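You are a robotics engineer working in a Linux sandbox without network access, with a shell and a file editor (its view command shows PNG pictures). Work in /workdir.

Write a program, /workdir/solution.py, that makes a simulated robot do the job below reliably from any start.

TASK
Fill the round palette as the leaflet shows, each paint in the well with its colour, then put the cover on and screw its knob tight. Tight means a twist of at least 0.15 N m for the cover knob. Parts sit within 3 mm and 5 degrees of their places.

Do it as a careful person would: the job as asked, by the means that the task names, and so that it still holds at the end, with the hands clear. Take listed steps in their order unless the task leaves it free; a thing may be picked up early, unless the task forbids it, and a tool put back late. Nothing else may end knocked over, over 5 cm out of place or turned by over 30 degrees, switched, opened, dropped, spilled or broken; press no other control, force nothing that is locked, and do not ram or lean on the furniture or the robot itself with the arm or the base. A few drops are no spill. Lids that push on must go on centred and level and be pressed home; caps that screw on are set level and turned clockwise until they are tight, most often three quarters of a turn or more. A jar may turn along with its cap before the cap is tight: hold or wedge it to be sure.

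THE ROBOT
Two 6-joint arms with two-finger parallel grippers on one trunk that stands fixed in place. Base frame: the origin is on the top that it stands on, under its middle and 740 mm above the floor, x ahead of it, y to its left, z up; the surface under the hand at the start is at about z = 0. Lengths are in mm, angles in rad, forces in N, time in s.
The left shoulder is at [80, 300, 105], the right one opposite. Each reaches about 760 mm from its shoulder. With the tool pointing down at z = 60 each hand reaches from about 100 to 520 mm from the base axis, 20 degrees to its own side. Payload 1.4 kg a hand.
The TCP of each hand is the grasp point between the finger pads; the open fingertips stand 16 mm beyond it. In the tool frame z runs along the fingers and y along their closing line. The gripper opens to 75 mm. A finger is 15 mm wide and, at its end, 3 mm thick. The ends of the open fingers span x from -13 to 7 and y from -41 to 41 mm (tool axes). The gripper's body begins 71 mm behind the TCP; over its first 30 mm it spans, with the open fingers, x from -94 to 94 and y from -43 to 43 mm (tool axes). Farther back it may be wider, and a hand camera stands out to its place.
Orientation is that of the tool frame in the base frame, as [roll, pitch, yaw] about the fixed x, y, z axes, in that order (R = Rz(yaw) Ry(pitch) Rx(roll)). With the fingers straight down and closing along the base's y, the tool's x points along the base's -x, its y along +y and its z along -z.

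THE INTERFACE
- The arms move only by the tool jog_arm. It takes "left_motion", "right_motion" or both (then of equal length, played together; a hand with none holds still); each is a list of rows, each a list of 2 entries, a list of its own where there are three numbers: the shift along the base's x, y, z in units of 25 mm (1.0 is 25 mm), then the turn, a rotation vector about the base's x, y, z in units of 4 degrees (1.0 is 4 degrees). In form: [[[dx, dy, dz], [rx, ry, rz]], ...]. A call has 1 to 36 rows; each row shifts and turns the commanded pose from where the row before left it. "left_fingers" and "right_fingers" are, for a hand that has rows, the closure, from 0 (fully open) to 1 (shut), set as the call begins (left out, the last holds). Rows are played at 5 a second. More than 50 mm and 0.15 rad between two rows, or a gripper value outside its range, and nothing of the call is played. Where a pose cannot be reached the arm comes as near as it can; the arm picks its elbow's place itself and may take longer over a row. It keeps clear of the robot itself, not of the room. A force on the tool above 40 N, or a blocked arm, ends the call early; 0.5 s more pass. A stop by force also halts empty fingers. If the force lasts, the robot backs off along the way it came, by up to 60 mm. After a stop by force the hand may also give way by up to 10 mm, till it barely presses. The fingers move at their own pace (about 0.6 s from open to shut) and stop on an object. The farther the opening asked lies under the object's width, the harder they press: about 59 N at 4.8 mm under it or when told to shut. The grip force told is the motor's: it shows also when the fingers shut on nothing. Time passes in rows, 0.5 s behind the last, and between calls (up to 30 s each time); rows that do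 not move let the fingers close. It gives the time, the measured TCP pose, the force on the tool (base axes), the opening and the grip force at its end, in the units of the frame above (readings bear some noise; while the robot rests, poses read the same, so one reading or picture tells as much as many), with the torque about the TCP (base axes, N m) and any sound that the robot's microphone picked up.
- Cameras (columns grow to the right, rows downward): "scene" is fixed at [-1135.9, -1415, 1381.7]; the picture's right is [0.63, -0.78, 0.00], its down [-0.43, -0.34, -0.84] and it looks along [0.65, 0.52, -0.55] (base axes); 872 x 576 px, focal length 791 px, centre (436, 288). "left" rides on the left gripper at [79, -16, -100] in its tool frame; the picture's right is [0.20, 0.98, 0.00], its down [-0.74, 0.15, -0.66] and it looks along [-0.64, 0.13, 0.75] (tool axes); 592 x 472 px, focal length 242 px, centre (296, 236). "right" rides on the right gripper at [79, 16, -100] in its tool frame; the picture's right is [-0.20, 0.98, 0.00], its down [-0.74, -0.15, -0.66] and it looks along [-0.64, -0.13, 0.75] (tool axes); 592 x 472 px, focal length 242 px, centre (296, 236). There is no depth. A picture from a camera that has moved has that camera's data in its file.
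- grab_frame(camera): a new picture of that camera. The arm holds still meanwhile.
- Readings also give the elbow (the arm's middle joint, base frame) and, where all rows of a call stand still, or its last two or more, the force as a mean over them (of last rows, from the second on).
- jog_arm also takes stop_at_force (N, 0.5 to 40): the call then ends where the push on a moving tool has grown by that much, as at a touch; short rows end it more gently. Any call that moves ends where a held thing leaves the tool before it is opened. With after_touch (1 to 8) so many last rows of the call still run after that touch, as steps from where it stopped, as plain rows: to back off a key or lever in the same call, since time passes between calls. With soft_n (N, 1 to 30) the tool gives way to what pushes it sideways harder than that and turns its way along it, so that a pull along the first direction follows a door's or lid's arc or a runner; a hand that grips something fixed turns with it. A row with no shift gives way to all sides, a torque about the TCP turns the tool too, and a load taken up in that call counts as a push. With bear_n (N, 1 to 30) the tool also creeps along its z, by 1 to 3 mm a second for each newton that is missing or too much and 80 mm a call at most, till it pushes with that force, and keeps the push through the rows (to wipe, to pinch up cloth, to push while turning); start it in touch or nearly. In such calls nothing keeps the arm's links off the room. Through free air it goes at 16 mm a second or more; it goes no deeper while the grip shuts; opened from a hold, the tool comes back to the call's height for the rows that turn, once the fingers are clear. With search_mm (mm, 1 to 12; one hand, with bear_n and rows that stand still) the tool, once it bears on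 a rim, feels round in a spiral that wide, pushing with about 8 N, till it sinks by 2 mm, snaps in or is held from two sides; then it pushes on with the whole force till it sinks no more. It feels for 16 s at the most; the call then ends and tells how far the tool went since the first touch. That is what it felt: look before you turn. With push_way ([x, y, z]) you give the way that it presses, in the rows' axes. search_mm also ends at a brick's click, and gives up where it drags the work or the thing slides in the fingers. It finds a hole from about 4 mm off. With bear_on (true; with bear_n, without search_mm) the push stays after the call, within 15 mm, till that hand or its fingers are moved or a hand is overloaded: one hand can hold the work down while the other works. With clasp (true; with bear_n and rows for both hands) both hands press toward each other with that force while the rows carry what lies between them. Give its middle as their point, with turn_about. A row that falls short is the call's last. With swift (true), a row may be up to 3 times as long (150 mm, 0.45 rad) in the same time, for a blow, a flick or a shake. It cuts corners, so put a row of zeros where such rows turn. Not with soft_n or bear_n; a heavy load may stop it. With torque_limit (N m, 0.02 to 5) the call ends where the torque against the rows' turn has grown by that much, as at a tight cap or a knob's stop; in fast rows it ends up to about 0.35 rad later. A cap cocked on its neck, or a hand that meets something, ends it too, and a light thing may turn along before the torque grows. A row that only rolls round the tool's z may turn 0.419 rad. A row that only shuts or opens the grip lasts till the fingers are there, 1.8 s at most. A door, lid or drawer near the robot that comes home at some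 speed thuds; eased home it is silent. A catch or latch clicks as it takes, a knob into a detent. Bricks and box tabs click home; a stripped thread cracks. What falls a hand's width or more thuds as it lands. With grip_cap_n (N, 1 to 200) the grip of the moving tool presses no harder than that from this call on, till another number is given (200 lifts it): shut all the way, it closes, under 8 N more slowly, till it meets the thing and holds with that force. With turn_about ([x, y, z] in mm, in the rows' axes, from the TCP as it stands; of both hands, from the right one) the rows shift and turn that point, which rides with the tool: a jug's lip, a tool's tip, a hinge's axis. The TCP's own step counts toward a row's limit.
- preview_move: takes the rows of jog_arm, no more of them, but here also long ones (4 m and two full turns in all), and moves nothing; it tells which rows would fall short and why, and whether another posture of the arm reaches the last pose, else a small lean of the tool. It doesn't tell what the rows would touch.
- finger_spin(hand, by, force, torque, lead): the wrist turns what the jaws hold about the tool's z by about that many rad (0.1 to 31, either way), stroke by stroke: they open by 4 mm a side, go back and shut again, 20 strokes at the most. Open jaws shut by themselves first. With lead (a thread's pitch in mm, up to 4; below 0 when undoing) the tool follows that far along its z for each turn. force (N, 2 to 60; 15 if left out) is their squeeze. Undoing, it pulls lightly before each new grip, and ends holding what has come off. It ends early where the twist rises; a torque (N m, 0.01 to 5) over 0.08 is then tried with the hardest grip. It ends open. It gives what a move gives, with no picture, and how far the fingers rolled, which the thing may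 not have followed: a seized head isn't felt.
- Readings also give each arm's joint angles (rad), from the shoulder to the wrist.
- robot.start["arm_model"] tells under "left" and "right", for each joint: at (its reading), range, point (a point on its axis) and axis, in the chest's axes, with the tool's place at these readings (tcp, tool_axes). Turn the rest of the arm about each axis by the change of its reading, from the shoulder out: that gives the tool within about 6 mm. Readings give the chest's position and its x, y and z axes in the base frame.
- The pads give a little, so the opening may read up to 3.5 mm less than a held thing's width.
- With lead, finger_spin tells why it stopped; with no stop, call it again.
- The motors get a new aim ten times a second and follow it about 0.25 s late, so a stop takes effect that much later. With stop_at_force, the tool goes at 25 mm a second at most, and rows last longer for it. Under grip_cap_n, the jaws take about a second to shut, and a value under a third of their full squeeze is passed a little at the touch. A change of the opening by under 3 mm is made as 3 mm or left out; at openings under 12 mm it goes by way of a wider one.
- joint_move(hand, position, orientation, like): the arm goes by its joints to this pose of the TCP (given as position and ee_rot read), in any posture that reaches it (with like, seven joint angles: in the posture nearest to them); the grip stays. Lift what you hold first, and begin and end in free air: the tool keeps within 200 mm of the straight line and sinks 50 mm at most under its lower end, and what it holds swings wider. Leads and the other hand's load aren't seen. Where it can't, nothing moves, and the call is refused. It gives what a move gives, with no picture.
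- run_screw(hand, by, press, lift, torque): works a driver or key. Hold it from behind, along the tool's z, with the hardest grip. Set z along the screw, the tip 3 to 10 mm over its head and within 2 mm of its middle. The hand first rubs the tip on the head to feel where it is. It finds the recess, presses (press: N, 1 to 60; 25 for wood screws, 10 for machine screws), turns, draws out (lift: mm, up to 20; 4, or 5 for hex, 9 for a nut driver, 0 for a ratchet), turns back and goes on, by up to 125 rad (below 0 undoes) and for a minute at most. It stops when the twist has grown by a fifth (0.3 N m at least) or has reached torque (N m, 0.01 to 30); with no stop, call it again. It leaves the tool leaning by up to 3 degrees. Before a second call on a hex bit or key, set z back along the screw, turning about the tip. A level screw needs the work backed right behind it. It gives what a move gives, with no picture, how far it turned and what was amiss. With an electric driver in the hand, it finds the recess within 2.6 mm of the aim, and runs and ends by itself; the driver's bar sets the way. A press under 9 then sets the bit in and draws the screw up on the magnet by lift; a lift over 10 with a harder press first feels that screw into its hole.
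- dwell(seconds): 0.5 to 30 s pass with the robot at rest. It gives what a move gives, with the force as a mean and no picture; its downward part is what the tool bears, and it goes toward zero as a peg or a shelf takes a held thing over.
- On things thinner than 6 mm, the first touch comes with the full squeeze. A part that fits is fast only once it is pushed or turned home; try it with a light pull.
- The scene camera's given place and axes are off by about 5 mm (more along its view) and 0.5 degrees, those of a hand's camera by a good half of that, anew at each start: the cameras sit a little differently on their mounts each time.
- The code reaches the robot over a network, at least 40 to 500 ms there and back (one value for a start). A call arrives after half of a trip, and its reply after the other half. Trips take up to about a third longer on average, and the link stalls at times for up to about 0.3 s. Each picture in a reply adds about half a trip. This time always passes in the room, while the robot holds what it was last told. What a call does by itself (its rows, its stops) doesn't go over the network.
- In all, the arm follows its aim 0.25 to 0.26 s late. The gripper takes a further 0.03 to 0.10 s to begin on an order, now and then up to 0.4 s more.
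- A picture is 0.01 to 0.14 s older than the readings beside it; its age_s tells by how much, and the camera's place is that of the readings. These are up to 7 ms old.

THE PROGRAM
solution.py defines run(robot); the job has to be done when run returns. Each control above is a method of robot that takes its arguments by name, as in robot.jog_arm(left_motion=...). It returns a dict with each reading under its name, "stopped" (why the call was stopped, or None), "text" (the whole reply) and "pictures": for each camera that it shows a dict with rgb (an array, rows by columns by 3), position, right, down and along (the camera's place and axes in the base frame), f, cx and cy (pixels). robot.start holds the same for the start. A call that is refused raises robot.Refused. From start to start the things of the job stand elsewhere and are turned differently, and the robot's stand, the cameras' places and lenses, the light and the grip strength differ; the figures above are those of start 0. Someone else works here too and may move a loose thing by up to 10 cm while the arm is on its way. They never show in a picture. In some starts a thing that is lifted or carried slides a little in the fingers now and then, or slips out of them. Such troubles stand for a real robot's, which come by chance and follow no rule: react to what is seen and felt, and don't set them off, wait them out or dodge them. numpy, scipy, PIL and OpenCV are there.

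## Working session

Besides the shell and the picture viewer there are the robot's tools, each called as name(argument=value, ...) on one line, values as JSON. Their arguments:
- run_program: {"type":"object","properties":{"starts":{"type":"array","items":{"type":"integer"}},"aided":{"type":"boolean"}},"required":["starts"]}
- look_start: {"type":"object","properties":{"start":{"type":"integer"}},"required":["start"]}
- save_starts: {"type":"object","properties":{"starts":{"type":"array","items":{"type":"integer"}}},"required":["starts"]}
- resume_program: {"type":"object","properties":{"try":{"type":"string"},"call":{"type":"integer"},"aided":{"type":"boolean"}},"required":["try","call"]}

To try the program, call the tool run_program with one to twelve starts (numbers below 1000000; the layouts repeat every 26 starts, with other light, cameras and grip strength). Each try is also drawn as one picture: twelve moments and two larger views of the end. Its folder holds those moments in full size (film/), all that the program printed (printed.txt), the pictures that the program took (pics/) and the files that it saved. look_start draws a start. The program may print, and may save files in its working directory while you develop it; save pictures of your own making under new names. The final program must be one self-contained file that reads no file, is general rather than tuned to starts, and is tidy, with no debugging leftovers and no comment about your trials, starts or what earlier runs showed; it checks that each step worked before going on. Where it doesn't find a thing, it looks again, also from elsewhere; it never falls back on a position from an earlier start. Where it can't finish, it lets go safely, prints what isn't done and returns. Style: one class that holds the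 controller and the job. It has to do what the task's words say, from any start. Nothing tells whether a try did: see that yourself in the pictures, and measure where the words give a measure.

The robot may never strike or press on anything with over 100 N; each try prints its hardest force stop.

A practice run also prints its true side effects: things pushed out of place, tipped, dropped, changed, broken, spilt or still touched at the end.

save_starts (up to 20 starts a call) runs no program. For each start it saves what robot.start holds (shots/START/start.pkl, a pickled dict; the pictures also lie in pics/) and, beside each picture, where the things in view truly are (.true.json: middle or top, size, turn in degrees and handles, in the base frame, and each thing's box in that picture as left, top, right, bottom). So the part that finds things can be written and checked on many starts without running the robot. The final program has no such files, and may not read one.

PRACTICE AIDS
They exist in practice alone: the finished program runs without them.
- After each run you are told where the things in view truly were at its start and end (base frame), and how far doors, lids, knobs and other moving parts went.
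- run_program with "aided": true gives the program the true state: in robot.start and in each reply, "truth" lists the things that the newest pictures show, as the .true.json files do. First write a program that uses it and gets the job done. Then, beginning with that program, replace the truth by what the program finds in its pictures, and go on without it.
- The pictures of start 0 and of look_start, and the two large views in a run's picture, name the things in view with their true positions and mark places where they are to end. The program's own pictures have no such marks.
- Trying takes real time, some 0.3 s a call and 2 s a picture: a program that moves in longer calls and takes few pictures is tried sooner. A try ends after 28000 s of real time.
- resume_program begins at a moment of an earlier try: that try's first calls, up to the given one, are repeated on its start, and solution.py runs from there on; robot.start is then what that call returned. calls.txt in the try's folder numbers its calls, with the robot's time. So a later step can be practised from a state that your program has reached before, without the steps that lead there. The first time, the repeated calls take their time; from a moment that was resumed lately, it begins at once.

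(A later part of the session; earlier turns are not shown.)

```bash
cd /workdir && ls && wc -l src/*.py && cat src/a_head.py src/b_model.py
```

```text
__pycache__
build.sh
core.py
dev0.py
dev1.py
dev10.py
dev11.py
dev12.py
dev13.py
dev14.py
dev15.py
dev16.py
dev17.py
dev18.py
dev19.py
dev2.py
dev20.py
dev21.py
dev22.py
dev23.py
dev24.py
dev25.py
dev26.py
dev27.py
dev28.py
dev29.py
dev3.py
dev30.py
dev31.py
dev32.py
dev33.py
dev34.py
dev35.py
dev36.py
dev4.py
dev5.py
dev6.py
dev7.py
dev8.py
dev9.py
devlib.py
ed.py
kin.py
mk.sh
mont.py
pics
runs
shots
solution.py
src
start0
tmp
  335 src/a_head.py
  185 src/b_model.py
  404 src/c_see.py
  141 src/d_move.py
  110 src/e_plan.py
  172 src/f_job.py
   70 src/g_knob.py
   58 src/h_main.py
   73 src/z_dev.py
   23 src/z_exp1.py
   29 src/z_exp2.py
   13 src/z_exp3.py
   11 src/z_exp4.py
   11 src/z_exp5.py
   44 src/z_exp6.py
   19 src/z_exp7.py
   33 src/z_exp8.py
    6 src/z_full.py
 1737 total
"""Fill the colour-wheel palette, put its cover on and screw the knob tight.

Every part is found by fitting its outline to the pictures of the hand cameras.  A Kalman filter
over these fits calibrates both arms while they work.  The right hand does all the fitting and
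aligns each part with its seat in one and the same picture; parts beyond its reach, or lying the
wrong way round for its wrist, are first set down on a free spot.  Lengths are in mm.
"""
import contextlib
import itertools
from types import SimpleNamespace

import cv2
import numpy as np
from scipy.spatial.transform import Rotation

DEG = np.pi / 180
HANDS = ("left", "right")

# The parts, in the leaflet's order, with the bearing of their seats on the palette.
POTS = {"black": 60, "grey": 300, "brown": 180}
PANS = {"pink": 225, "red": 270, "orange": 315, "yellow": 0,
        "green": 45, "teal": 90, "blue": 135, "purple": 180}
PARTS = [*POTS, *PANS, "cover", "knob"]
THINGS = ["palette", *PARTS]

# Paints in a white-balanced picture: hue, its tolerance, least saturation, colour against white.
PAINTS = {"pink": (330, 15, 0.22, (1.0, 0.54, 0.77)), "red": (0, 9, 0.35, (0.76, 0.24, 0.24)),
          "orange": (18, 8, 0.5, (0.94, 0.44, 0.22)), "yellow": (47, 8, 0.56, (0.95, 0.78, 0.17)),
          "green": (110, 28, 0.25, (0.31, 0.62, 0.25)), "teal": (183, 20, 0.28, (0.2, 0.67, 0.69)),
          "blue": (227, 19, 0.3, (0.25, 0.36, 0.74)), "purple": (272, 22, 0.25, (0.4, 0.24, 0.58))}

# The palette.
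PALETTE_RADIUS, RIM_Z, FLOOR_Z, POST_Z = 113.0, 20.8, 12.0, 70.0
WELL_RADIUS, RING_RADIUS, DAB_RADII = 74.0, 28.54, (75.2, 100.65)

# The leaflet stands against the back wall and leans back from its front edge.
LEAFLET_WIDTH, LEAFLET_DEPTH, LEAFLET_LEAN = 420.0, 193.0, 35 * DEG

# Each kind of part: height, width between the fingers, radius of its footprint.
HEIGHT = {"pan": 20.0, "pot": 20.0, "cover": 37.0, "knob": 17.0}
WIDTH = {"pan": 38.8, "pot": 27.0, "cover": 30.0, "knob": 32.0}
TIPS_ABOVE_FOOT = {"pan": 10.5, "pot": 10.5, "cover": 23.0, "knob": 5.0}
RADIUS = {"pan": 41.0, "pot": 13.5, "cover": 111.0, "knob": 16.0, "palette": PALETTE_RADIUS}

# How high the hand waits above a grip, and how much wider than the part it opens.
HOVER, SLACK = 36.0, 17.0

# The height of a part's foot where it enters its seat, and how far it then sinks.
MOUTH_Z = {"pan": RIM_Z, "pot": RIM_Z, "cover": POST_Z - 17, "knob": POST_Z}
SINK = {"pan": 9.0, "pot": 9.0, "cover": 9.0, "knob": 4.5}

# The knob's thread, and the twist in N m that it is given beyond the wrist's own friction.
PITCH, TWIST = 1.25, 0.3

# The arms: joint angles are counted from the posture with the upper arm up and the tool down.
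UPPER_ARM, FOREARM, WRIST, SHOULDER = 264.0, np.array([245.0, 0, 60]), 74.0, 20.0
TCP_FROM_WRIST = np.array([44.0, 0, 166.3])
TOOL_DOWN = np.diag([-1.0, 1, -1, 1])
OPEN_WIDTH, TIP_Z = 75.0, 15.0
FRICTION_BAND = np.array([6, 12, 10, 9, 9, 7]) * 1e-3
JOINT_PLAY = np.array([2.5, 1, 1, 1.5, 1.8, 1.2]) * 1e-3
JOINT_LIMITS = np.array([[-2.5, -1.4, -1.4, -3.0, -1.4, -2.0], [2.5, 2.0, 1.44, -0.07, 1.4, 2.0]])
ARM_STATES = 16

# Balls that fill the right hand and its camera's line of sight: place in the tool's frame, radius.
HAND_BALLS = np.array([[70, 12, -93, 26], [-65, 0, -72, 48], [-20, 0, -60, 46], [40, 8, -35, 12]])

# Places to look from: hand, and the wrist's swing, radius, height, lean and roll.
LOOKOUTS = [
    ("right", 25, 300, 190, 0, 0), ("right", -25, 250, 190, 0, 0), ("right", 35, 250, 190, 0, -50),
    ("right", 35, 160, 190, 0, -100), ("right", -40, 200, 240, 15, -50), ("right", -10, 300, 240, 15, 0),
    ("right", 95, 160, 190, 0, 100), ("right", 5, 300, 240, 15, 100), ("right", -25, 300, 190, 15, 100),
    ("right", -100, 160, 240, 15, -50),
    ("left", 35, 250, 240, 15, 0), ("left", 35, 300, 240, 15, -100), ("left", 20, 300, 190, 0, 100),
    ("left", 50, 250, 190, 15, 100), ("left", 80, 200, 240, 15, 50), ("left", 5, 300, 190, 0, -50),
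    ("left", 35, 160, 190, 0, -100)]
REST = (-8, 240, 185, 0, 0)


def kind_of(name):
    return "pan" if name in PANS else "pot" if name in POTS else name


def title_of(name):
    return f"the {name} {kind_of(name)}" if kind_of(name) != name else f"the {name}"


def frame(position=(0, 0, 0), turn=(0, 0, 0)):
    """A 4 x 4 pose from a position and a rotation vector."""
    pose = np.eye(4)
    pose[:3, :3] = cv2.Rodrigues(np.array(turn, float))[0]
    pose[:3, 3] = position
    return pose


def upright(x, y, z=0.0, yaw=0.0):
    return frame((x, y, z), (0, 0, yaw))


def inverse(pose):
    return np.linalg.inv(pose)


def carry(pose, points):
    return np.asarray(points, float) @ pose[:3, :3].T + pose[:3, 3]


def nudged(pose, step):
    """The pose turned about its own origin by step[:3] and shifted by step[3:], in outer axes."""
    moved = frame(turn=step[:3]) @ pose
    moved[:3, 3] = pose[:3, 3] + step[3:]
    return moved


def raised(pose, height):
    return frame((0, 0, height)) @ pose


def difference(pose, origin):
    """The step that nudges origin into pose."""
    turn = Rotation.from_matrix(pose[:3, :3] @ origin[:3, :3].T).as_rotvec()
    return np.r_[turn, pose[:3, 3] - origin[:3, 3]]


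def yaw_of(pose):
    return np.arctan2(pose[1, 0] - pose[0, 1], pose[0, 0] + pose[1, 1])


def lean_of(pose):
    return np.arccos(np.clip(pose[2, 2], -1, 1))


def wrapped(angle):
    return (angle + np.pi) % (2 * np.pi) - np.pi


def length(vector):
    return np.linalg.norm(vector, axis=-1)


def unit(vector):
    return vector / np.maximum(length(vector), 1e-9)[..., None]


def spokes(count):
    """Level unit vectors, evenly spread."""
    angle = np.arange(count) * 2 * np.pi / count
    return np.stack([np.cos(angle), np.sin(angle), 0 * angle], 1)


def grid(reach, step):
    """Level offsets on a square grid."""
    ticks = np.arange(-reach, reach + 1e-6, step)
    return np.stack(np.broadcast_arrays(ticks[:, None], ticks, 0.0), -1).reshape(-1, 3)


def seat_of(name):
    """Where a part belongs, in the palette's frame."""
    if name in PANS:
        return upright(0, 0, FLOOR_Z, PANS[name] * DEG) @ upright(WELL_RADIUS, 0)
    if name in POTS:
        return upright(0, 0, FLOOR_Z, POTS[name] * DEG) @ upright(RING_RADIUS, 0)
    return upright(0, 0, RIM_Z + (HEIGHT["cover"] if name == "knob" else 0))


# An outline is an array of edge samples.  Each has four vectors: its place, the edge's
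# direction, the way to its brighter side, and the side from which it shows (zero: any side).

def line(start, end, count, bright, shows=(0, 0, 0)):
    start, end = np.array(start, float), np.array(end, float)
    places = start + (end - start) * np.linspace(0.1, 0.9, count)[:, None]
    return np.stack(np.broadcast_arrays(places, unit(end - start), bright, shows), 1)


def circle(centre, radius, count, bright, shows=0):
    out = spokes(count)
    return np.stack([centre + radius * out, np.cross([0, 0, 1], out), bright * out, shows * out], 1)


def placed(pose, outline):
    moved = outline @ pose[:3, :3].T
    moved[:, 0] += pose[:3, 3]
    return moved


def trapezoid(inset, z):
    """The corners of a pan, clockwise from above, drawn in by inset."""
    def corner(x, side):
        half = (WELL_RADIUS + x) * np.tan(np.pi / 8) - (2.45 + inset) / np.cos(np.pi / 8)
        return x, side * half, z
    x = WIDTH["pan"] / 2 - inset
    return np.array([corner(x, 1), corner(x, -1), corner(-x, -1), corner(-x, 1)])


def polygon(corners, spacing, shows=0):
    """The sides of a level clockwise polygon that is darker than what surrounds it."""
    sides = []
    for start, end in zip(corners, np.roll(corners, -1, 0)):
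        out = unit(np.cross([0, 0, 1], end - start))
        sides.append(line(start, end, round(length(end - start) / spacing), out, shows * out))
    return np.concatenate(sides)


def palette_outline():
    edges = [circle([0, 0, RIM_Z], PALETTE_RADIUS, 160, -1)]
    for name in PANS:
        well = seat_of(name)
        edges.append(placed(well, polygon(trapezoid(-0.58, RIM_Z - FLOOR_Z), 5)))
        edges.append(placed(well, line((-24.1, -20, RIM_Z - FLOOR_Z), (-24.1, 20, RIM_Z - FLOOR_Z),
                                       8, (1, 0, 0))))
    for name in POTS:
        centre = np.r_[seat_of(name)[:2, 3], RIM_Z]
        edges += [circle(centre, 14.08, 20, 1), circle(centre, 17.12, 20, -1)]
    return np.concatenate(edges)


def finger_outline(side):
    """The silhouette of the end of a wide open finger, in the tool's frame."""
    y = side * OPEN_WIDTH / 2
    return np.concatenate([
        line((7, y + side * 2.39, 13), (7, y + side * 5.24, -3), 10, (0, side, 0)),
        line((-10.39, y, 9), (-28.38, y, -16), 10, (0, -side, 0)),
        line((6, y + side * 0.5, 14.66), (6, y + side * 2, 14.66), 3, (0, 0, 1))])


OUTLINES = {
    "fingers": np.concatenate([finger_outline(-1), finger_outline(1)]),
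    "palette": palette_outline(),
    "pan": np.concatenate([polygon(trapezoid(1.96, 20), 2.5, 1), polygon(trapezoid(1.96, 18.5), 2.5, -1)]),
    "pot": circle([0, 0, 20], 11.94, 60, 1),
    "cover": np.concatenate([circle([0, 0, 37], 4.75, 30, 1), circle([0, 0, 37], 14.75, 40, 0, -1),
                             circle([0, 0, 17.2], 14.9, 40, 0, 1), circle([0, 0, 16.6], 110.7, 48, -1, -1)]),
    "knob": np.concatenate([circle([0, 0, 17], 4.2, 20, 1), circle([0, 0, 16.1], 15.7, 48, 1, -1),
                            circle([0, 0, 2.6], 15.6, 48, 1, 1)]),
}

# Between the fingers, the far side of a pot's paint is lost in the shade.
HELD_OUTLINES = {**OUTLINES, "pot": np.concatenate([
    circle([0, 0, 20], 11.94, 60, 1, 1), circle([0, 0, 20], 13.5, 40, 0, -1), circle([0, 0, 0], 13.5, 40, 0, 1)])}


def cylinder(radius, bottom, top):
    rim = radius * spokes(16)
    return np.concatenate([rim + [0, 0, bottom], rim + [0, 0, top]])


# Convex hulls of what hides other things.
HULLS = {"pan": np.concatenate([trapezoid(0, 0), trapezoid(0, 20)]), "pot": cylinder(13.5, 0, 20),
         "cover": cylinder(15, 17, 37), "knob": cylinder(16, 0, 17), "palette": cylinder(4, 6, POST_Z)}

# Sections through a finger, from its tip to its root: z, the two ends in x, thickness.
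FINGER = [(15, -6, 7, 2.5), (-4, -20, 8, 7), (-35, -42, 10, 21), (-58, -68, 12, 36), (-72, -94, 14, 40)]


def gripper_hulls(width):
    """Convex pieces of the gripper with its fingers width apart, in the tool's frame."""
    hulls = [np.array(list(itertools.product((-94, 2), (-50, 50), (-62, -100))), float)]
    for side in (-1, 1):
        rings = [[(x, side * (width / 2 + y), z) for x in (back, front) for y in (0, thick)]
                 for z, back, front, thick in FINGER]
        hulls += [np.array(low + high, float) for low, high in zip(rings, rings[1:])]
    return hulls


def gripper_points(width):
    """Points all over the gripper and its camera, in the tool's frame."""
    hulls = gripper_hulls(width)
    return np.concatenate([(hull[:, None] + hull)[np.triu_indices(len(hull))] / 2 for hull in hulls]
                          + [cylinder(34, -130, -90) + [75, 0, 0]])


OPEN_GRIPPER = gripper_points(60)


def clearing_z(name):
    """How high a part's foot has to be to come over its seat."""
    return 43.0 if name in PANS else POST_Z + 10


def hold_of(name, turn, tilt=0.0, sway=0.0):
    """The tool's pose in the frame of a part that it grips."""
    tips = TIPS_ABOVE_FOOT[kind_of(name)] if tilt == sway == 0 or name == "cover" else 7.5
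    return upright(0, 0, tips, turn) @ TOOL_DOWN @ frame(turn=(sway, tilt, 0)) @ frame((0, 0, -TIP_Z))


def gap_to(name, pose, points):
    """How far points lie outside the footprint of a thing."""
    local = carry(inverse(pose), points)[..., :2]
    if name in PANS:
        return length(np.maximum(np.abs(local) - np.abs(trapezoid(0, 0)[0, :2]), 0))
    return length(local) - RADIUS[kind_of(name)]


def project(view, points):
    """Pixels of points in the base frame; those behind the camera land outside the picture."""
    local = (points - view.pose[:3, 3]) @ view.pose[:3, :3]
    return view.focal * local[..., :2] / np.maximum(local[..., 2:], 5.0) + view.centre


def cast(view, pixels, z):
    """Where the rays through these pixels meet the level z."""
    flat = (np.asarray(pixels, float) - view.centre) / view.focal
    rays = np.concatenate([flat, np.ones_like(flat[..., :1])], -1) @ view.pose[:3, :3].T
    return view.pose[:3, 3] + rays * (z - view.pose[2, 3]) / np.minimum(rays[..., 2:], -0.05)


def sample(image, pixels):
    """Nearest values of an image at pixels; zero outside it."""
    column, row = np.moveaxis(np.floor(np.clip(pixels, -1, 9999)).astype(int), -1, 0)
    inside = (column >= 0) & (row >= 0) & (column < image.shape[1]) & (row < image.shape[0])
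    values = image[np.where(inside, row, 0), np.where(inside, column, 0)]
    values[~inside] = 0
    return values


def paint_mask(hsv, colour):
    hue, tolerance, saturation, _ = PAINTS[colour]
    off = np.abs((hsv[..., 0] - hue + 180) % 360 - 180)
    return (off < tolerance) & (hsv[..., 1] > saturation) & (hsv[..., 2] > 25)


def wood_mask(hsv):
    return (np.abs(hsv[..., 0] - 37) < 12) & (np.abs(hsv[..., 1] - 0.37) < 0.2) & (hsv[..., 2] > 25)


TABLE = (grid(500, 5) + [300, -100, 0]).reshape(201, 201, 3)


class Failure(Exception):
    """A step did not work out."""


class OutOfReach(Failure):
    """An arm can't get to where it has to."""


class PaletteJob:
    """The controller of both arms, and the job that they do."""

    def __init__(self, robot):
        self.robot = robot
        self.readings = robot.start
        self.arms = {hand: self.new_arm(hand) for hand in HANDS}
        self.state = np.zeros(2 * ARM_STATES + 3 * len(THINGS))
        self.covariance = np.eye(len(self.state))
        self.known = {}         # name: its last seen pose in the base frame
        self.seated = {}        # name: its pose in the palette's frame
        self.bare = np.zeros(TABLE.shape[:2], np.float32)   # over TABLE: above 0 wood, below 0 hidden
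        self.leaflet = None     # the middle of its front edge
        self.tried = []         # the tool poses of grips that came to nothing
        self.working = None     # the hand that the other one has made way for
        for hand in HANDS:
            self.arms[hand].aim = self.read_joints(hand)
            self.init_calibration(hand)

    # ------------------------------------------------------------ kinematics and calibration

    def new_arm(self, hand):
        picture = self.readings["pictures"][hand]
        camera = frame(picture["position"])
        camera[:3, :3] = Rotation.from_matrix(
            np.stack([picture[axis] for axis in ("right", "down", "along")], 1)).as_matrix()
        foot = self.readings["arm_model"][hand]["point"][0]
        first = ARM_STATES * HANDS.index(hand)
        return SimpleNamespace(
            base=np.array([foot[0], foot[1], 0]) + self.readings["chest position"],
            mount=inverse(self.read_tool(hand)) @ camera, states=slice(first, first + ARM_STATES),
            aim=None, held=None, grip=None, greys=[], levels=[])

    def read_tool(self, hand):
        turn = Rotation.from_euler("xyz", self.readings[hand + "_ee_rot"]).as_rotvec()
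        return frame(self.readings[hand + "_position"], turn)

    def read_joints(self, hand):
        q = self.readings[hand + "_joint angles"]
        side = 1 if hand == "right" else -1
        joints = np.array([side * q[0], q[1], q[3] - np.pi / 2, q[4] - np.pi / 2,
                           side * (np.pi / 2 - q[5]), -side * q[6]])
        from_pose = self.solve(hand, self.read_tool(hand))
        if from_pose is None or np.abs(from_pose - joints).max() > 0.01:
            return joints
        return (joints + from_pose) / 2

    def chain(self, hand, joints):
        """The nominal tool pose at these joint angles, and a point and the axis of each joint."""
        offsets = [self.arms[hand].base, (SHOULDER, 0, 0), (0, 0, UPPER_ARM), FOREARM,
                   (0, 0, -WRIST), (0, 0, 0)]
        pose, points, axes = np.eye(4), [], []
        for offset, index, angle in zip(offsets, (2, 1, 1, 1, 0, 2), joints):
            pose = pose @ frame(offset, np.eye(3)[index] * angle)
            points.append(pose[:3, 3])
            axes.append(pose[:3, index])
        return pose @ TOOL_DOWN @ frame(TCP_FROM_WRIST), np.array(points), np.array(axes)

    def posture_of(self, hand, tool):
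        """The swing, radius and height of the wrist, and its pitch, sway and roll."""
        wrist = carry(tool, -TCP_FROM_WRIST) - self.arms[hand].base
        swing = np.arctan2(wrist[1], wrist[0])
        turn = upright(0, 0, 0, -swing) @ tool @ TOOL_DOWN
        return np.array([swing, length(wrist[:2]), wrist[2], np.arctan2(turn[0, 2], turn[2, 2]),
                         -np.arcsin(turn[1, 2]), np.arctan2(turn[1, 0], turn[1, 1])])

    def tool_of(self, hand, posture):
        swing, radius, height, pitch, sway, roll = posture
        return (upright(*self.arms[hand].base, swing) @ frame((radius, 0, height), (0, pitch, 0))
                @ frame(turn=(sway, 0, 0)) @ upright(0, 0, 0, roll) @ TOOL_DOWN @ frame(TCP_FROM_WRIST))

    def solve(self, hand, tool):
        """The nominal joint angles for a tool pose, or None if it is too far away."""
        swing, radius, height, pitch, sway, roll = self.posture_of(hand, tool)
        x, z = radius - SHOULDER + WRIST * np.sin(pitch), height + WRIST * np.cos(pitch)
        span, forearm = np.hypot(x, z), length(FOREARM)
        if not 60 < span < UPPER_ARM + forearm - 1:
            return None
        shoulder = np.arctan2(x, z) - np.arccos(
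            (UPPER_ARM ** 2 + span ** 2 - forearm ** 2) / (2 * UPPER_ARM * span))
        elbow = np.arccos((span ** 2 - UPPER_ARM ** 2 - forearm ** 2) / (2 * UPPER_ARM * forearm))
        elbow -= np.arctan2(FOREARM[0], FOREARM[2])
        return np.array([swing, shoulder, elbow, pitch - shoulder - elbow, sway, roll])

    def loads(self, hand, joints):
        """Roughly, the torque of the arm's own weight on each joint, in N m."""
        tool, points, axes = self.chain(hand, joints)
        centres = np.array([points[1:3].mean(0), points[2:4].mean(0), points[4] + 50 * tool[:3, 2]])
        weights = np.array([0.012, 0.010, 0.013])
        beyond = np.arange(6)[:, None] <= [1, 2, 5]
        torques = np.cross(centres - points[:, None], [0, 0, -1.0]) * (weights * beyond)[..., None]
        return (torques.sum(1) * axes).sum(1)

    def joint_errors(self, hand, joints):
        """How far the true joint angles lie from those read: offsets, and sag under load."""
        values = self.state[self.arms[hand].states]
        return values[:6] + np.r_[0, values[6:10], 0] * self.loads(hand, joints)

    def tool_pose(self, hand):
        """Where the tool truly is, as far as the calibration tells."""
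        joints = self.read_joints(hand)
        return self.chain(hand, joints + self.joint_errors(hand, joints))[0]

    def joints_for(self, hand, tool, margin=0.0):
        """The joint readings at which the tool truly has this pose; None if it is out of reach."""
        joints = self.solve(hand, tool)
        if joints is None:
            return None
        joints = joints - self.joint_errors(hand, joints)
        inside = (joints > JOINT_LIMITS[0] + margin) & (joints < JOINT_LIMITS[1] - margin)
        return joints if inside.all() else None

    def mount_of(self, hand):
        arm = self.arms[hand]
        return nudged(arm.mount, self.state[arm.states][10:])

    def sensitivity(self, hand, joints, point):
        """How a thing seen at point turns and shifts with each of the arm's calibration values."""
        tool, points, axes = self.chain(hand, joints)
        camera = (tool @ self.arms[hand].mount)[:3, 3]
        by_joint = np.hstack([axes, np.cross(axes, point - points)])
        by_sag = (by_joint * self.loads(hand, joints)[:, None])[1:5]
        own = tool[:3, :3].T
        return np.vstack([by_joint, by_sag, np.hstack([own, np.cross(own, point - camera)]),
                          np.hstack([0 * own, own])]).T

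    def init_calibration(self, hand):
        """The joints may read some degrees wrong, but so that the TCP is only some mm off."""
        states = self.arms[hand].states
        self.state[states][6:10] = [0.0008, 0.002, 0.009, 0.009]
        spread = np.r_[np.array([1, 1.5, 2, 3.5, 2, 3.5]) * DEG, 0.0008, 0.002, 0.004, 0.006,
                       [0.2 * DEG] * 3, [3.0] * 3]
        self.covariance[states, states] = np.diag(spread ** 2)
        joints = self.read_joints(hand)
        rows = np.zeros((3, len(self.state)))
        rows[:, states.start:states.start + 6] = self.sensitivity(
            hand, joints, self.read_tool(hand)[:3, 3])[3:, :6]
        self.learn(rows, np.zeros(3), np.eye(3) * 4.0 ** 2)

    def learn(self, rows, residual, noise):
        """One Kalman update."""
        spread = rows @ self.covariance @ rows.T + noise
        gain = np.linalg.solve(spread, rows @ self.covariance).T
        self.state += gain @ residual
        self.covariance -= gain @ spread @ gain.T
        self.covariance = (self.covariance + self.covariance.T) / 2

    @staticmethod
    def states_of(name):
        first = 2 * ARM_STATES + 3 * THINGS.index(name)
        return slice(first, first + 3)

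    def reset_place(self, name, pose):
        """Take a thing to lie roughly at pose, wherever it was before."""
        states = self.states_of(name)
        self.state[states] = [yaw_of(pose), pose[0, 3], pose[1, 3]]
        self.covariance[states, :] = self.covariance[:, states] = 0
        self.covariance[states, states] = np.diag([0.5, 30.0, 30.0]) ** 2

    def absorb(self, view, name, fit):
        """Learn from the sight of a thing.  Gives its pose, or None if it isn't flat on the table."""
        states, arm = self.states_of(name), self.arms[view.hand]
        by_arm = self.sensitivity(view.hand, view.joints, fit.pose[:3, 3])
        rows = np.zeros((6, len(self.state)))
        rows[:, arm.states] = -by_arm
        rows[2:5, states] = np.eye(3)
        play = by_arm[:, :6] * JOINT_PLAY
        noise = fit.covariance + play @ play.T
        self.covariance[states, states] += np.diag([0.001, 0.1, 0.1]) ** 2
        for fresh in (name not in self.known, True):
            if fresh:
                self.reset_place(name, fit.pose)
            yaw, x, y = self.state[states]
            if kind_of(name) not in ("pan", "palette"):
                yaw = yaw_of(fit.pose)
            residual = difference(fit.pose, upright(x, y, 0, yaw))
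            pull = np.linalg.solve(rows @ self.covariance @ rows.T + noise, residual)
            if residual @ pull < 30:
                self.learn(rows, residual, noise)
                before = view.pose
                self.pose_view(view)
                return view.pose @ inverse(before) @ nudged(fit.pose, -fit.covariance @ pull)
        return fit.pose if abs(fit.pose[2, 3]) < 5 and lean_of(fit.pose) < 4 * DEG else None
```

```bash
cd /workdir && cat src/c_see.py
```

```text
    # ------------------------------------------------------------ seeing

    def look(self, hand):
        """A new picture of a hand's camera, ready for fitting."""
        return self.new_view(hand, self.robot.grab_frame(camera=hand)["pictures"][hand])

    def new_view(self, hand, picture):
        rgb = np.asarray(picture["rgb"], np.float32)
        view = SimpleNamespace(
            hand=hand, joints=self.read_joints(hand), focal=picture["f"], channels={},
            centre=np.array([picture["cx"], picture["cy"]]), width=self.readings[hand + "_grip_width"])
        self.pose_view(view)
        view.clear = self.unhidden(view, np.ones(rgb.shape[:2], np.uint8),
                                   [carry(view.tool, hull) for hull in gripper_hulls(view.width)])
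        arm = self.arms[hand]
        body = [(x, y, z) for x, z in ((-14, -105), (-14, -115), (-6, -80)) for y in range(-15, 16)]
        pixels = np.minimum(project(view, carry(view.tool, body)), np.array(rgb.shape[1::-1]) - 6)
        arm.greys.append(sample(cv2.blur(rgb, (9, 9)), pixels).mean(0))
        arm.levels.append(np.median(rgb[view.clear > 0, 1]))
        grey = np.sum(arm.greys, 0)
        view.rgb = rgb * (grey[1] / grey * 100 / np.median(arm.levels)).astype(np.float32)
        view.hsv = cv2.cvtColor(cv2.GaussianBlur(view.rgb, (0, 0), 1.0), cv2.COLOR_RGB2HSV)
        return view

    def pose_view(self, view):
        view.tool = self.chain(view.hand, view.joints + self.joint_errors(view.hand, view.joints))[0]
        view.pose = view.tool @ self.mount_of(view.hand)

    @staticmethod
    def unhidden(view, clear, hulls):
        """A copy of the mask clear without what lies behind these hulls, or at the border."""
        clear = clear.copy()
        for hull in hulls:
            if ((hull - view.pose[:3, 3]) @ view.pose[:3, 2]).min() > 5:
                corners = cv2.convexHull(np.round(project(view, hull)).astype(np.int32))
                cv2.fillConvexPoly(clear, corners, 0)
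                cv2.polylines(clear, [corners], True, 0, 5)
        cv2.rectangle(clear, (0, 0), (clear.shape[1] - 1, clear.shape[0] - 1), 0, 7)
        return clear

    @staticmethod
    def channel(view, name):
        """The grey picture in which a thing's outline shows best, and its blurred gradient."""
        key = name if name in PANS else "dark" if name in ("knob", "fingers") else "white"
        if key not in view.channels:
            if key in PANS:
                tint = np.array(PAINTS[key][3], np.float32)
                image = view.rgb @ unit(tint.mean() - tint).astype(np.float32)
            else:
                image = 2 * view.rgb.mean(2) if key == "dark" else view.rgb[..., 1:].mean(2)
            soft = cv2.GaussianBlur(image, (0, 0), 1.1)
            gradient = np.stack(np.gradient(soft)[::-1], -1)
            view.channels[key] = cv2.GaussianBlur(image, (0, 0), 0.6), gradient
        return view.channels[key]

    def edge_pixels(self, view, name, edges, shifts=np.zeros(3)):
        """Pixels of placed edges, their normals towards the bright side, and which of them show."""
        places = edges[:, 0] + shifts
        pixels = project(view, places)
        along = unit(project(view, places + 0.2 * edges[:, 1]) - pixels)
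        normals = np.stack([-along[..., 1], along[..., 0]], -1)
        bright = project(view, places + 0.2 * edges[:, 2]) - pixels
        bright += 1e-6 * sample(self.channel(view, name)[1], pixels)
        normals *= np.sign((bright * normals).sum(-1, keepdims=True))
        return pixels, normals, ((view.pose[:3, 3] - places) * edges[:, 3]).sum(-1) >= 0

    def match(self, view, name, outline, pose, shifts, clear):
        """For each shift of pose, how well the outline lies on edges of the picture (0 to 1)."""
        edges = placed(pose, outline[::1 + len(outline) // 70])
        pixels, normals, shows = self.edge_pixels(view, name, edges, shifts[:, None])
        shows &= sample(clear, pixels) > 0
        gradient = sample(self.channel(view, name)[1], pixels)
        strength = (gradient * normals).sum(-1) / (length(gradient) + 2.0)
        return (strength * shows).sum(1) / (shows.sum(1) + 0.15 * len(edges))

    def best_match(self, view, name, outline, poses, shifts, clear):
        scores = np.array([self.match(view, name, outline, pose, shifts, clear) for pose in poses])
        which, shift = np.unravel_index(scores.argmax(), scores.shape)
        return frame(shifts[shift]) @ poses[which]

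    @staticmethod
    def find_edges(image, pixels, normals, reach, least):
        """How far along each normal the steepest rise lies, and whether it is at least so steep."""
        steps = np.arange(-reach - 1, reach + 1.01, 0.25)
        spots = pixels[:, None] + normals[:, None] * steps[:, None] - 0.5
        along = (normals[:, ::-1] * [-1, 1])[:, None]
        profile = sum(cv2.remap(image, (spots + side * along).astype(np.float32), None, cv2.INTER_CUBIC,
                                borderMode=cv2.BORDER_REPLICATE) for side in (-1, 0, 1)) / 3
        rise = profile[:, 4:] - profile[:, :-4]
        peak = rise[:, 1:-1].argmax(1) + 1
        before, top, after = (rise[np.arange(len(peak)), peak + i] for i in (-1, 0, 1))
        offsets = steps[peak + 2] + 0.125 * np.clip(
            (before - after) / np.minimum(before - 2 * top + after, -1e-6), -2, 2)
        return offsets, (top > least) & (np.abs(offsets) < reach)

    def fit(self, view, name, outline, pose, prior, clear, reaches=(4, 3, 2, 1.5, 1.5)):
        """Fit an outline to the picture, starting from pose.  prior is a pose and its covariance."""
        image, stiffness = self.channel(view, name)[0], np.linalg.inv(prior[1])
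        for reach in reaches:
            edges = placed(pose, outline)
            pixels, normals, shows = self.edge_pixels(view, name, edges)
            used = shows & (sample(clear, pixels) > 0)
            if used.sum() < 12:
                return None
            places, pixels, normals = edges[used, 0], pixels[used], normals[used]
            offsets, sharp = self.find_edges(image, pixels, normals, reach,
                                             0.8 + 0.02 * sample(view.hsv[..., 2], pixels))
            by_shift = np.stack([((project(view, places + 0.05 * axis) - pixels) * normals).sum(1)
                                 for axis in np.eye(3)], 1) / 0.05
            rows = np.hstack([np.cross(places - pose[:3, 3], by_shift), by_shift])
            step, errors = np.zeros(6), offsets
            for scale in np.array([0.7, 0.4, 0.25, 0.25]) * reach:
                weights = sharp / (1 + (errors / scale) ** 2) ** 2 / 0.4 ** 2
                information = rows.T @ (rows * weights[:, None]) + stiffness
                step = np.linalg.solve(information, rows.T @ (weights * offsets)
                                       + stiffness @ difference(prior[0], pose))
                errors = offsets - rows @ step
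            pose = nudged(pose, step)
        ray = np.r_[0, 0, 0, pose[:3, 3] - view.pose[:3, 3]] * (0.001 if name == "palette" else 0.006)
        tilt = 0.001 if name == "palette" else 0.006
        covariance = 2 * np.linalg.inv(information) + np.outer(ray, ray) + np.diag([tilt, tilt, 0.001, 0.1, 0.1, 0.1]) ** 2
        return SimpleNamespace(pose=pose, covariance=covariance, count=used.sum(),
                               shown=used.sum() / shows.sum(),
                               quality=(sharp & (np.abs(errors) < 0.7)).mean())

    def table_prior(self, view, pose):
        """What is known beforehand of a thing that stands level near pose."""
        states = self.arms[view.hand].states
        by_arm = self.sensitivity(view.hand, view.joints, pose[:3, 3])
        doubt = by_arm @ self.covariance[states, states] @ by_arm.T
        return pose, 2 * doubt + np.diag([0.025, 0.025, 0.3, 10, 10, 2.5]) ** 2

    def see_fingers(self, view):
        """Learn from the sight of the wide open fingers how the camera sits on the hand."""
        outline, everywhere = OUTLINES["fingers"], np.ones_like(view.clear)
        shifts = np.concatenate([grid(8, 1) + [0, 0, depth] for depth in (-4, 0, 4)]) @ view.pose[:3, :3].T
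        guess = self.best_match(view, "fingers", outline, [view.tool], shifts, everywhere)
        prior = view.tool, np.diag([0.002] * 3 + [4] * 3) ** 2
        fit = self.fit(view, "fingers", outline, guess, prior, everywhere, (3, 2, 1.5))
        if fit and fit.quality > 0.8:
            states = self.arms[view.hand].states
            rows = np.zeros((3, len(self.state)))
            rows[:, states.start + 10:states.stop] = -self.sensitivity(
                view.hand, view.joints, view.tool[:3, 3])[3:, 10:]
            self.learn(rows, (fit.pose - view.tool)[:3, 3], fit.covariance[3:, 3:] + np.eye(3) * 0.3 ** 2)

    def palette_mask(self, view, palette, names):
        """Where the palette is hidden neither by the named parts nor by the hand and its load."""
        arm = self.arms[view.hand]
        hulls = [carry(palette, HULLS["palette"])]
        hulls += [carry(palette @ self.seated[name], HULLS[kind_of(name)]) for name in names]
        if arm.held:
            hulls.append(carry(view.tool @ arm.grip, HULLS[kind_of(arm.held)]))
        return self.unhidden(view, view.clear, hulls)

    def palette_guess(self, view):
        """The palette's pose from its dabs of colour, or None."""
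        dabs, pixels, spots = [], [], []
        for colour, bearing in PANS.items():
            _, _, stats, centres = cv2.connectedComponentsWithStats(
                paint_mask(view.hsv, colour).astype(np.uint8) & view.clear)
            for size, pixel in zip(stats[1:, 4], centres[1:] + 0.5):
                spot, right, below = cast(view, pixel + [[0, 0], [1, 0], [0, 1]], RIM_Z)
                area = size * length(np.cross(right - spot, below - spot))
                if size < 8 or area < 30 or area > (2500 if colour in self.seated else 550):
                    continue
                radius, z = (DAB_RADII[1], RIM_Z) if area < 130 else (DAB_RADII[0], FLOOR_Z)
                if area >= 130 and colour in self.seated:
                    z += HEIGHT["pan"]
                dabs.append([radius * np.cos(bearing * DEG), radius * np.sin(bearing * DEG), z])
                pixels.append(pixel)
                spots.append(cast(view, pixel, z))
        dabs, pixels, spots = np.array(dabs), np.array(pixels), np.array(spots)
        pose, agreed = None, np.zeros(len(dabs), bool)
        for i, j in itertools.combinations(range(len(dabs)), 2):
            model, seen = (dabs[i] - dabs[j])[:2], (spots[i] - spots[j])[:2]
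            if length(model) > 50 and abs(length(seen) / length(model) - 1) < 0.12:
                turn = upright(0, 0, 0, np.arctan2(seen[1], seen[0]) - np.arctan2(model[1], model[0]))
                guess = frame((spots[i] - carry(turn, dabs[i])) * [1, 1, 0]) @ turn
                near = length(carry(guess, dabs) - spots) < 9
                if near.sum() > max(agreed.sum(), 3):
                    pose, agreed = guess, near
        if pose is None:
            return None
        start, doubt = self.table_prior(view, pose)
        for scale in (8, 4, 2, 1.5, 1.5):
            now = project(view, carry(pose, dabs[agreed]))
            rows = np.stack([(project(view, carry(nudged(pose, 1e-3 * axis), dabs[agreed])) - now).ravel()
                             for axis in np.eye(6)], 1) / 1e-3
            errors = pixels[agreed] - now
            weights = np.repeat(1 / (1 + (length(errors) / scale) ** 2), 2)
            stiffness = np.linalg.inv(doubt)
            pose = nudged(pose, np.linalg.solve(
                rows.T @ (rows * weights[:, None]) + stiffness,
                rows.T @ (weights * errors.ravel()) + stiffness @ difference(start, pose)))
        return pose

    def see_palette(self, view):
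        """The palette's pose in this view, or None."""
        outline, fits = OUTLINES["palette"], []
        for guess in (self.palette_guess(view), self.known.get("palette")):
            if guess is None:
                continue
            clear = self.palette_mask(view, guess, self.seated)
            guess = self.best_match(view, "palette", outline, [guess], grid(4.5, 1.5), clear)
            level = upright(*guess[:2, 3], 0, yaw_of(guess))
            fit = self.fit(view, "palette", outline, guess, self.table_prior(view, level), clear)
            if fit and fit.count > 60 and fit.quality > 0.55:
                fits.append(fit)
                if fit.quality > 0.7:
                    break
        if not fits:
            return None
        fit = max(fits, key=lambda found: found.quality)
        pose = self.absorb(view, "palette", fit)
        if pose is not None:
            yaw, x, y = self.state[self.states_of("palette")]
            self.known["palette"] = upright(x, y, 0, yaw)
        self.last_fit = fit
        return pose

    def guesses(self, view, name):
        """Poses on the table at which the picture may show a part, the likeliest first."""
        kind, top = kind_of(name), HEIGHT[kind_of(name)]
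        outline, found = OUTLINES[kind], []
        if kind == "pan":
            _, _, stats, centres = cv2.connectedComponentsWithStats(
                paint_mask(view.hsv, name).astype(np.uint8) & view.clear)
            for size, pixel in zip(stats[1:, 4], centres[1:] + 0.5):
                spot, right, below = cast(view, pixel + [[0, 0], [1, 0], [0, 1]], top)
                area = size * length(np.cross(right - spot, below - spot))
                if size > 100 and 600 < area < 3200 and length(spot - view.pose[:3, 3]) < 430:
                    poses = [upright(*spot[:2], 0, yaw) for yaw in np.arange(0, 360, 6) * DEG]
                    found.append(self.best_match(view, name, outline, poses,
                                                 grid(6 if area > 1400 else 12, 2), view.clear))
            return found
        shifts = grid(330, 1) + view.tool[:3, 3] * [1, 1, 0]
        pixels = project(view, shifts + [0, 0, top])
        hsv, shown = sample(view.hsv, pixels), sample(view.clear, pixels) > 0
        wood = wood_mask(hsv) & shown
        around = cv2.blur(np.float32(wood).reshape(661, 661), (61, 61)).ravel()
        dark = hsv[:, 2] < {"pot": 150, "cover": 85, "knob": 60}[kind]
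        shifts = shifts[dark & shown & ~wood & (around > 0.25)]
        middle = outline[length(outline[:, 0]) < 50]
        scores = self.match(view, name, middle[::3], np.eye(4), shifts, view.clear)
        while len(found) < 8 and len(scores) and scores.max() > 0.2:
            best = shifts[scores.argmax()]
            found.append(frame(best))
            scores[length(shifts - best) < 12] = 0
        return found

    def looks_like(self, view, name, pose):
        """Whether the colours at this pose are those of the named part."""
        kind = kind_of(name)

        def colours(points, image=view.hsv):
            pixels = project(view, carry(pose, points + [0, 0, HEIGHT[kind]]))
            return sample(image, pixels[sample(view.clear, pixels) > 0])

        inside = colours(np.concatenate([radius * spokes(16) for radius in (6.5, 8, 9.5)]))
        if len(inside) < 10:
            return False
        _, saturation, value = np.median(inside, 0)
        if kind == "pan":
            return paint_mask(colours(grid(14, 2)), name).mean() > 0.4
        if kind == "knob":
            return value < 75 and saturation < 0.3
        if kind == "cover":
            return value > 50 and saturation < 0.2 and colours(spokes(8) * 2)[:, 2].sum() < 8 * 0.7 * value
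        return self.paint_in_pot(view, pose) == name

    @staticmethod
    def paint_in_pot(view, pose):
        """The paint in a pot at this pose, told by its shade against the white rim beside it; or None."""
        out = spokes(32)
        pixels = np.float32([project(view, carry(pose, radius * out + [0, 0, HEIGHT["pot"]]))
                             for radius in (9.5, 12.75, 16)])
        shown = sample(view.clear, pixels).all(0)
        far = (out @ carry(inverse(pose), view.pose[:3, 3]) < 0)[shown]
        paint, rim, outside = cv2.remap(view.rgb, pixels - 0.5, None, cv2.INTER_LINEAR)[:, shown] + 1
        if shown.sum() < 8 or (rim[far, 2] > 1.15 * outside[far, 2]).sum() < 0.5 * far.sum():
            return None
        shade, redness = np.median(paint[:, 1] / rim[:, 1]), np.median(1 - paint[:, 2] / paint[:, 0])
        if shade > 0.8:
            return None
        return "brown" if redness > 0.2 else "black" if shade < 0.42 else "grey"

    def on_wood(self, view, name, pose):
        """Whether there is bare table round a part, as there is not round its print on the leaflet."""
        reach = 41 if name in PANS else 16
        pixels = project(view, carry(pose, np.concatenate([(reach + gap) * spokes(32) for gap in (8, 22)])))
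        hsv = sample(view.hsv, pixels[sample(view.clear, pixels) > 0])
        return wood_mask(hsv).sum() > 0.35 * len(hsv) + 2

    def see_part(self, view, name, search=True, trusted=False):
        """The pose of a part that stands on the table, or None.

        Without search, it is only looked for near its known place; if trusted, it is taken to be
        the same part there even though its colours are lost in the hand's shade."""
        outline = OUTLINES[kind_of(name)]

        def starts():
            if name in self.known:
                yield self.best_match(view, name, outline, [self.known[name]], grid(14, 1), view.clear)
            if search:
                yield from self.guesses(view, name)

        for guess in starts():
            fit = self.fit(view, name, outline, guess, self.table_prior(view, guess), view.clear)
            if not fit or fit.shown < 0.55 or fit.quality < 0.7:
                continue
            off = length((fit.pose - self.known[name])[:2, 3]) if name in self.known else np.inf
            if not (trusted and off < 8 or self.looks_like(view, name, fit.pose)):
                continue
            plain = fit.quality > (0.88 if name in POTS else 0.78) and self.on_wood(view, name, fit.pose)
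            steep = unit(view.pose[:3, 3] - fit.pose[:3, 3])[2] > 0.47
            pose = self.absorb(view, name, fit) if steep and (off < 20 or plain) else None
            if pose is not None:
                self.known[name] = upright(*pose[:2, 3], 0, yaw_of(pose))
                self.last_fit = fit
                return pose
        return None

    def see_leaflet(self, view):
        """Add to the map of the bare table, and place the leaflet in the gap that it leaves there."""
        pixels = project(view, TABLE)
        weights = sample(view.clear, pixels) * unit(view.pose[:3, 3] - TABLE)[..., 2] ** 4
        self.bare += weights * np.where(wood_mask(sample(view.hsv, pixels)), 3, -1)
        x, y = np.abs(np.mgrid[-10:11, -50:51] * 5.0 - [[[22.5]], [[0]]])
        inside = (x < 25) & (y < LEAFLET_WIDTH / 2)
        pattern = np.where(inside, -1.0, x < 50) * np.where(y > LEAFLET_WIDTH / 2 - 40, 3, 1)
        scores = cv2.filter2D(np.tanh(self.bare * 50), -1, pattern, borderType=cv2.BORDER_CONSTANT)
        scores[TABLE[..., 0] < 300] = 0
        self.leaflet = TABLE.reshape(-1, 3)[scores.argmax()] - [8, 0, 0] if scores.max() > 600 else None

    def see_all(self, view, sought=()):
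        """Bring the known places up to date, and search the whole picture for the things sought.

        Gives the poses of the loose parts as this view shows them."""
        self.see_palette(view)
        loads = [arm.held for arm in self.arms.values()]
        seen = {name: self.see_part(view, name, name in sought or name in PANS)
                for name in PARTS if name not in self.seated and name not in loads}
        self.see_leaflet(view)
        return seen

    def see_load(self, view):
        """Find how the held part lies in the fingers.  Tells whether it was seen there."""
        arm = self.arms[view.hand]
        name, outline, expected = arm.held, HELD_OUTLINES[kind_of(arm.held)], view.tool @ arm.grip
        axes, clear = np.kron(np.eye(2), view.tool[:3, :3]), view.clear
        if name in POTS and expected[2, 3] < POST_Z - 30 and "palette" in self.known:
            post = cylinder(5, expected[2, 3] + HEIGHT["pot"], POST_Z)
            clear = self.unhidden(view, clear, [carry(self.known["palette"], post)])

        def fitted(guess, spread):
            prior = expected, axes @ np.diag(spread) ** 2 @ axes.T
            return self.fit(view, name, outline, guess, prior, clear, (2.5, 2, 1.5, 1.5))

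        fit = fitted(expected, [0.005, 0.004, 0.03, 1.5, 0.7, 0.1])
        quality = fit.quality if fit and length((fit.pose - expected)[:3, 3]) < 1.8 else 0
        if quality < 0.55:
            turns = itertools.product((-10, -5, 0, 5, 10) if name in PANS else (0,), range(-30, 31, 5))
            poses = [nudged(expected, axes @ [sway * DEG, tilt * DEG, 0, 0, 0, 0]) for sway, tilt in turns]
            shifts = grid(12, 1)[:, [0, 2, 1]] @ view.tool[:3, :3].T
            slid = fitted(self.best_match(view, name, outline, poses, shifts, clear),
                          [0.05, 0.1, 0.03, 4, 0.7, 3])
            if slid and slid.quality > max(quality + 0.2, 0.6):
                fit = slid
                self.slid = True
        self.last_fit = fit
        if not fit or fit.quality < 0.4:
            return False
        arm.grip = inverse(view.tool) @ fit.pose
        return True

    def see_seated(self, view, name):
        """Whether a part sits in its seat, level and right down."""
        palette = self.see_palette(view)
        if palette is None:
            return False
        seat = palette @ seat_of(name)
        prior = seat, np.diag([0.03, 0.03, 0.03, 1.5, 1.5, 1.5]) ** 2
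        clear = self.palette_mask(view, palette, []) if name in POTS else view.clear
        fit = self.fit(view, name, OUTLINES[kind_of(name)], seat, prior, clear)
        self.last_fit = fit
        if not fit or fit.quality < (0.5 if name == "cover" else 0.7):
            return False
        error = difference(fit.pose, seat)
        self.last_error = error
        return length(error[3:]) < 2.5 and length(error[:2]) < 3 * DEG

    def see_knob(self, view, z):
        """How high the knob's foot is on the post, looking near z; None if it isn't there."""
        palette = self.see_palette(view)
        if palette is None:
            return None
        outline, shifts = OUTLINES["knob"], np.outer(np.arange(-6, 6, 0.5), [0, 0, 1])
        guess = self.best_match(view, "knob", outline, [raised(palette, z)], shifts, view.clear)
        prior = guess, np.diag([0.003, 0.003, 0.01, 0.2, 0.2, 3]) ** 2
        fit = self.fit(view, "knob", outline, guess, prior, view.clear)
        self.last_fit = fit
        return (inverse(palette) @ fit.pose)[2, 3] if fit and fit.quality > 0.45 else None
```

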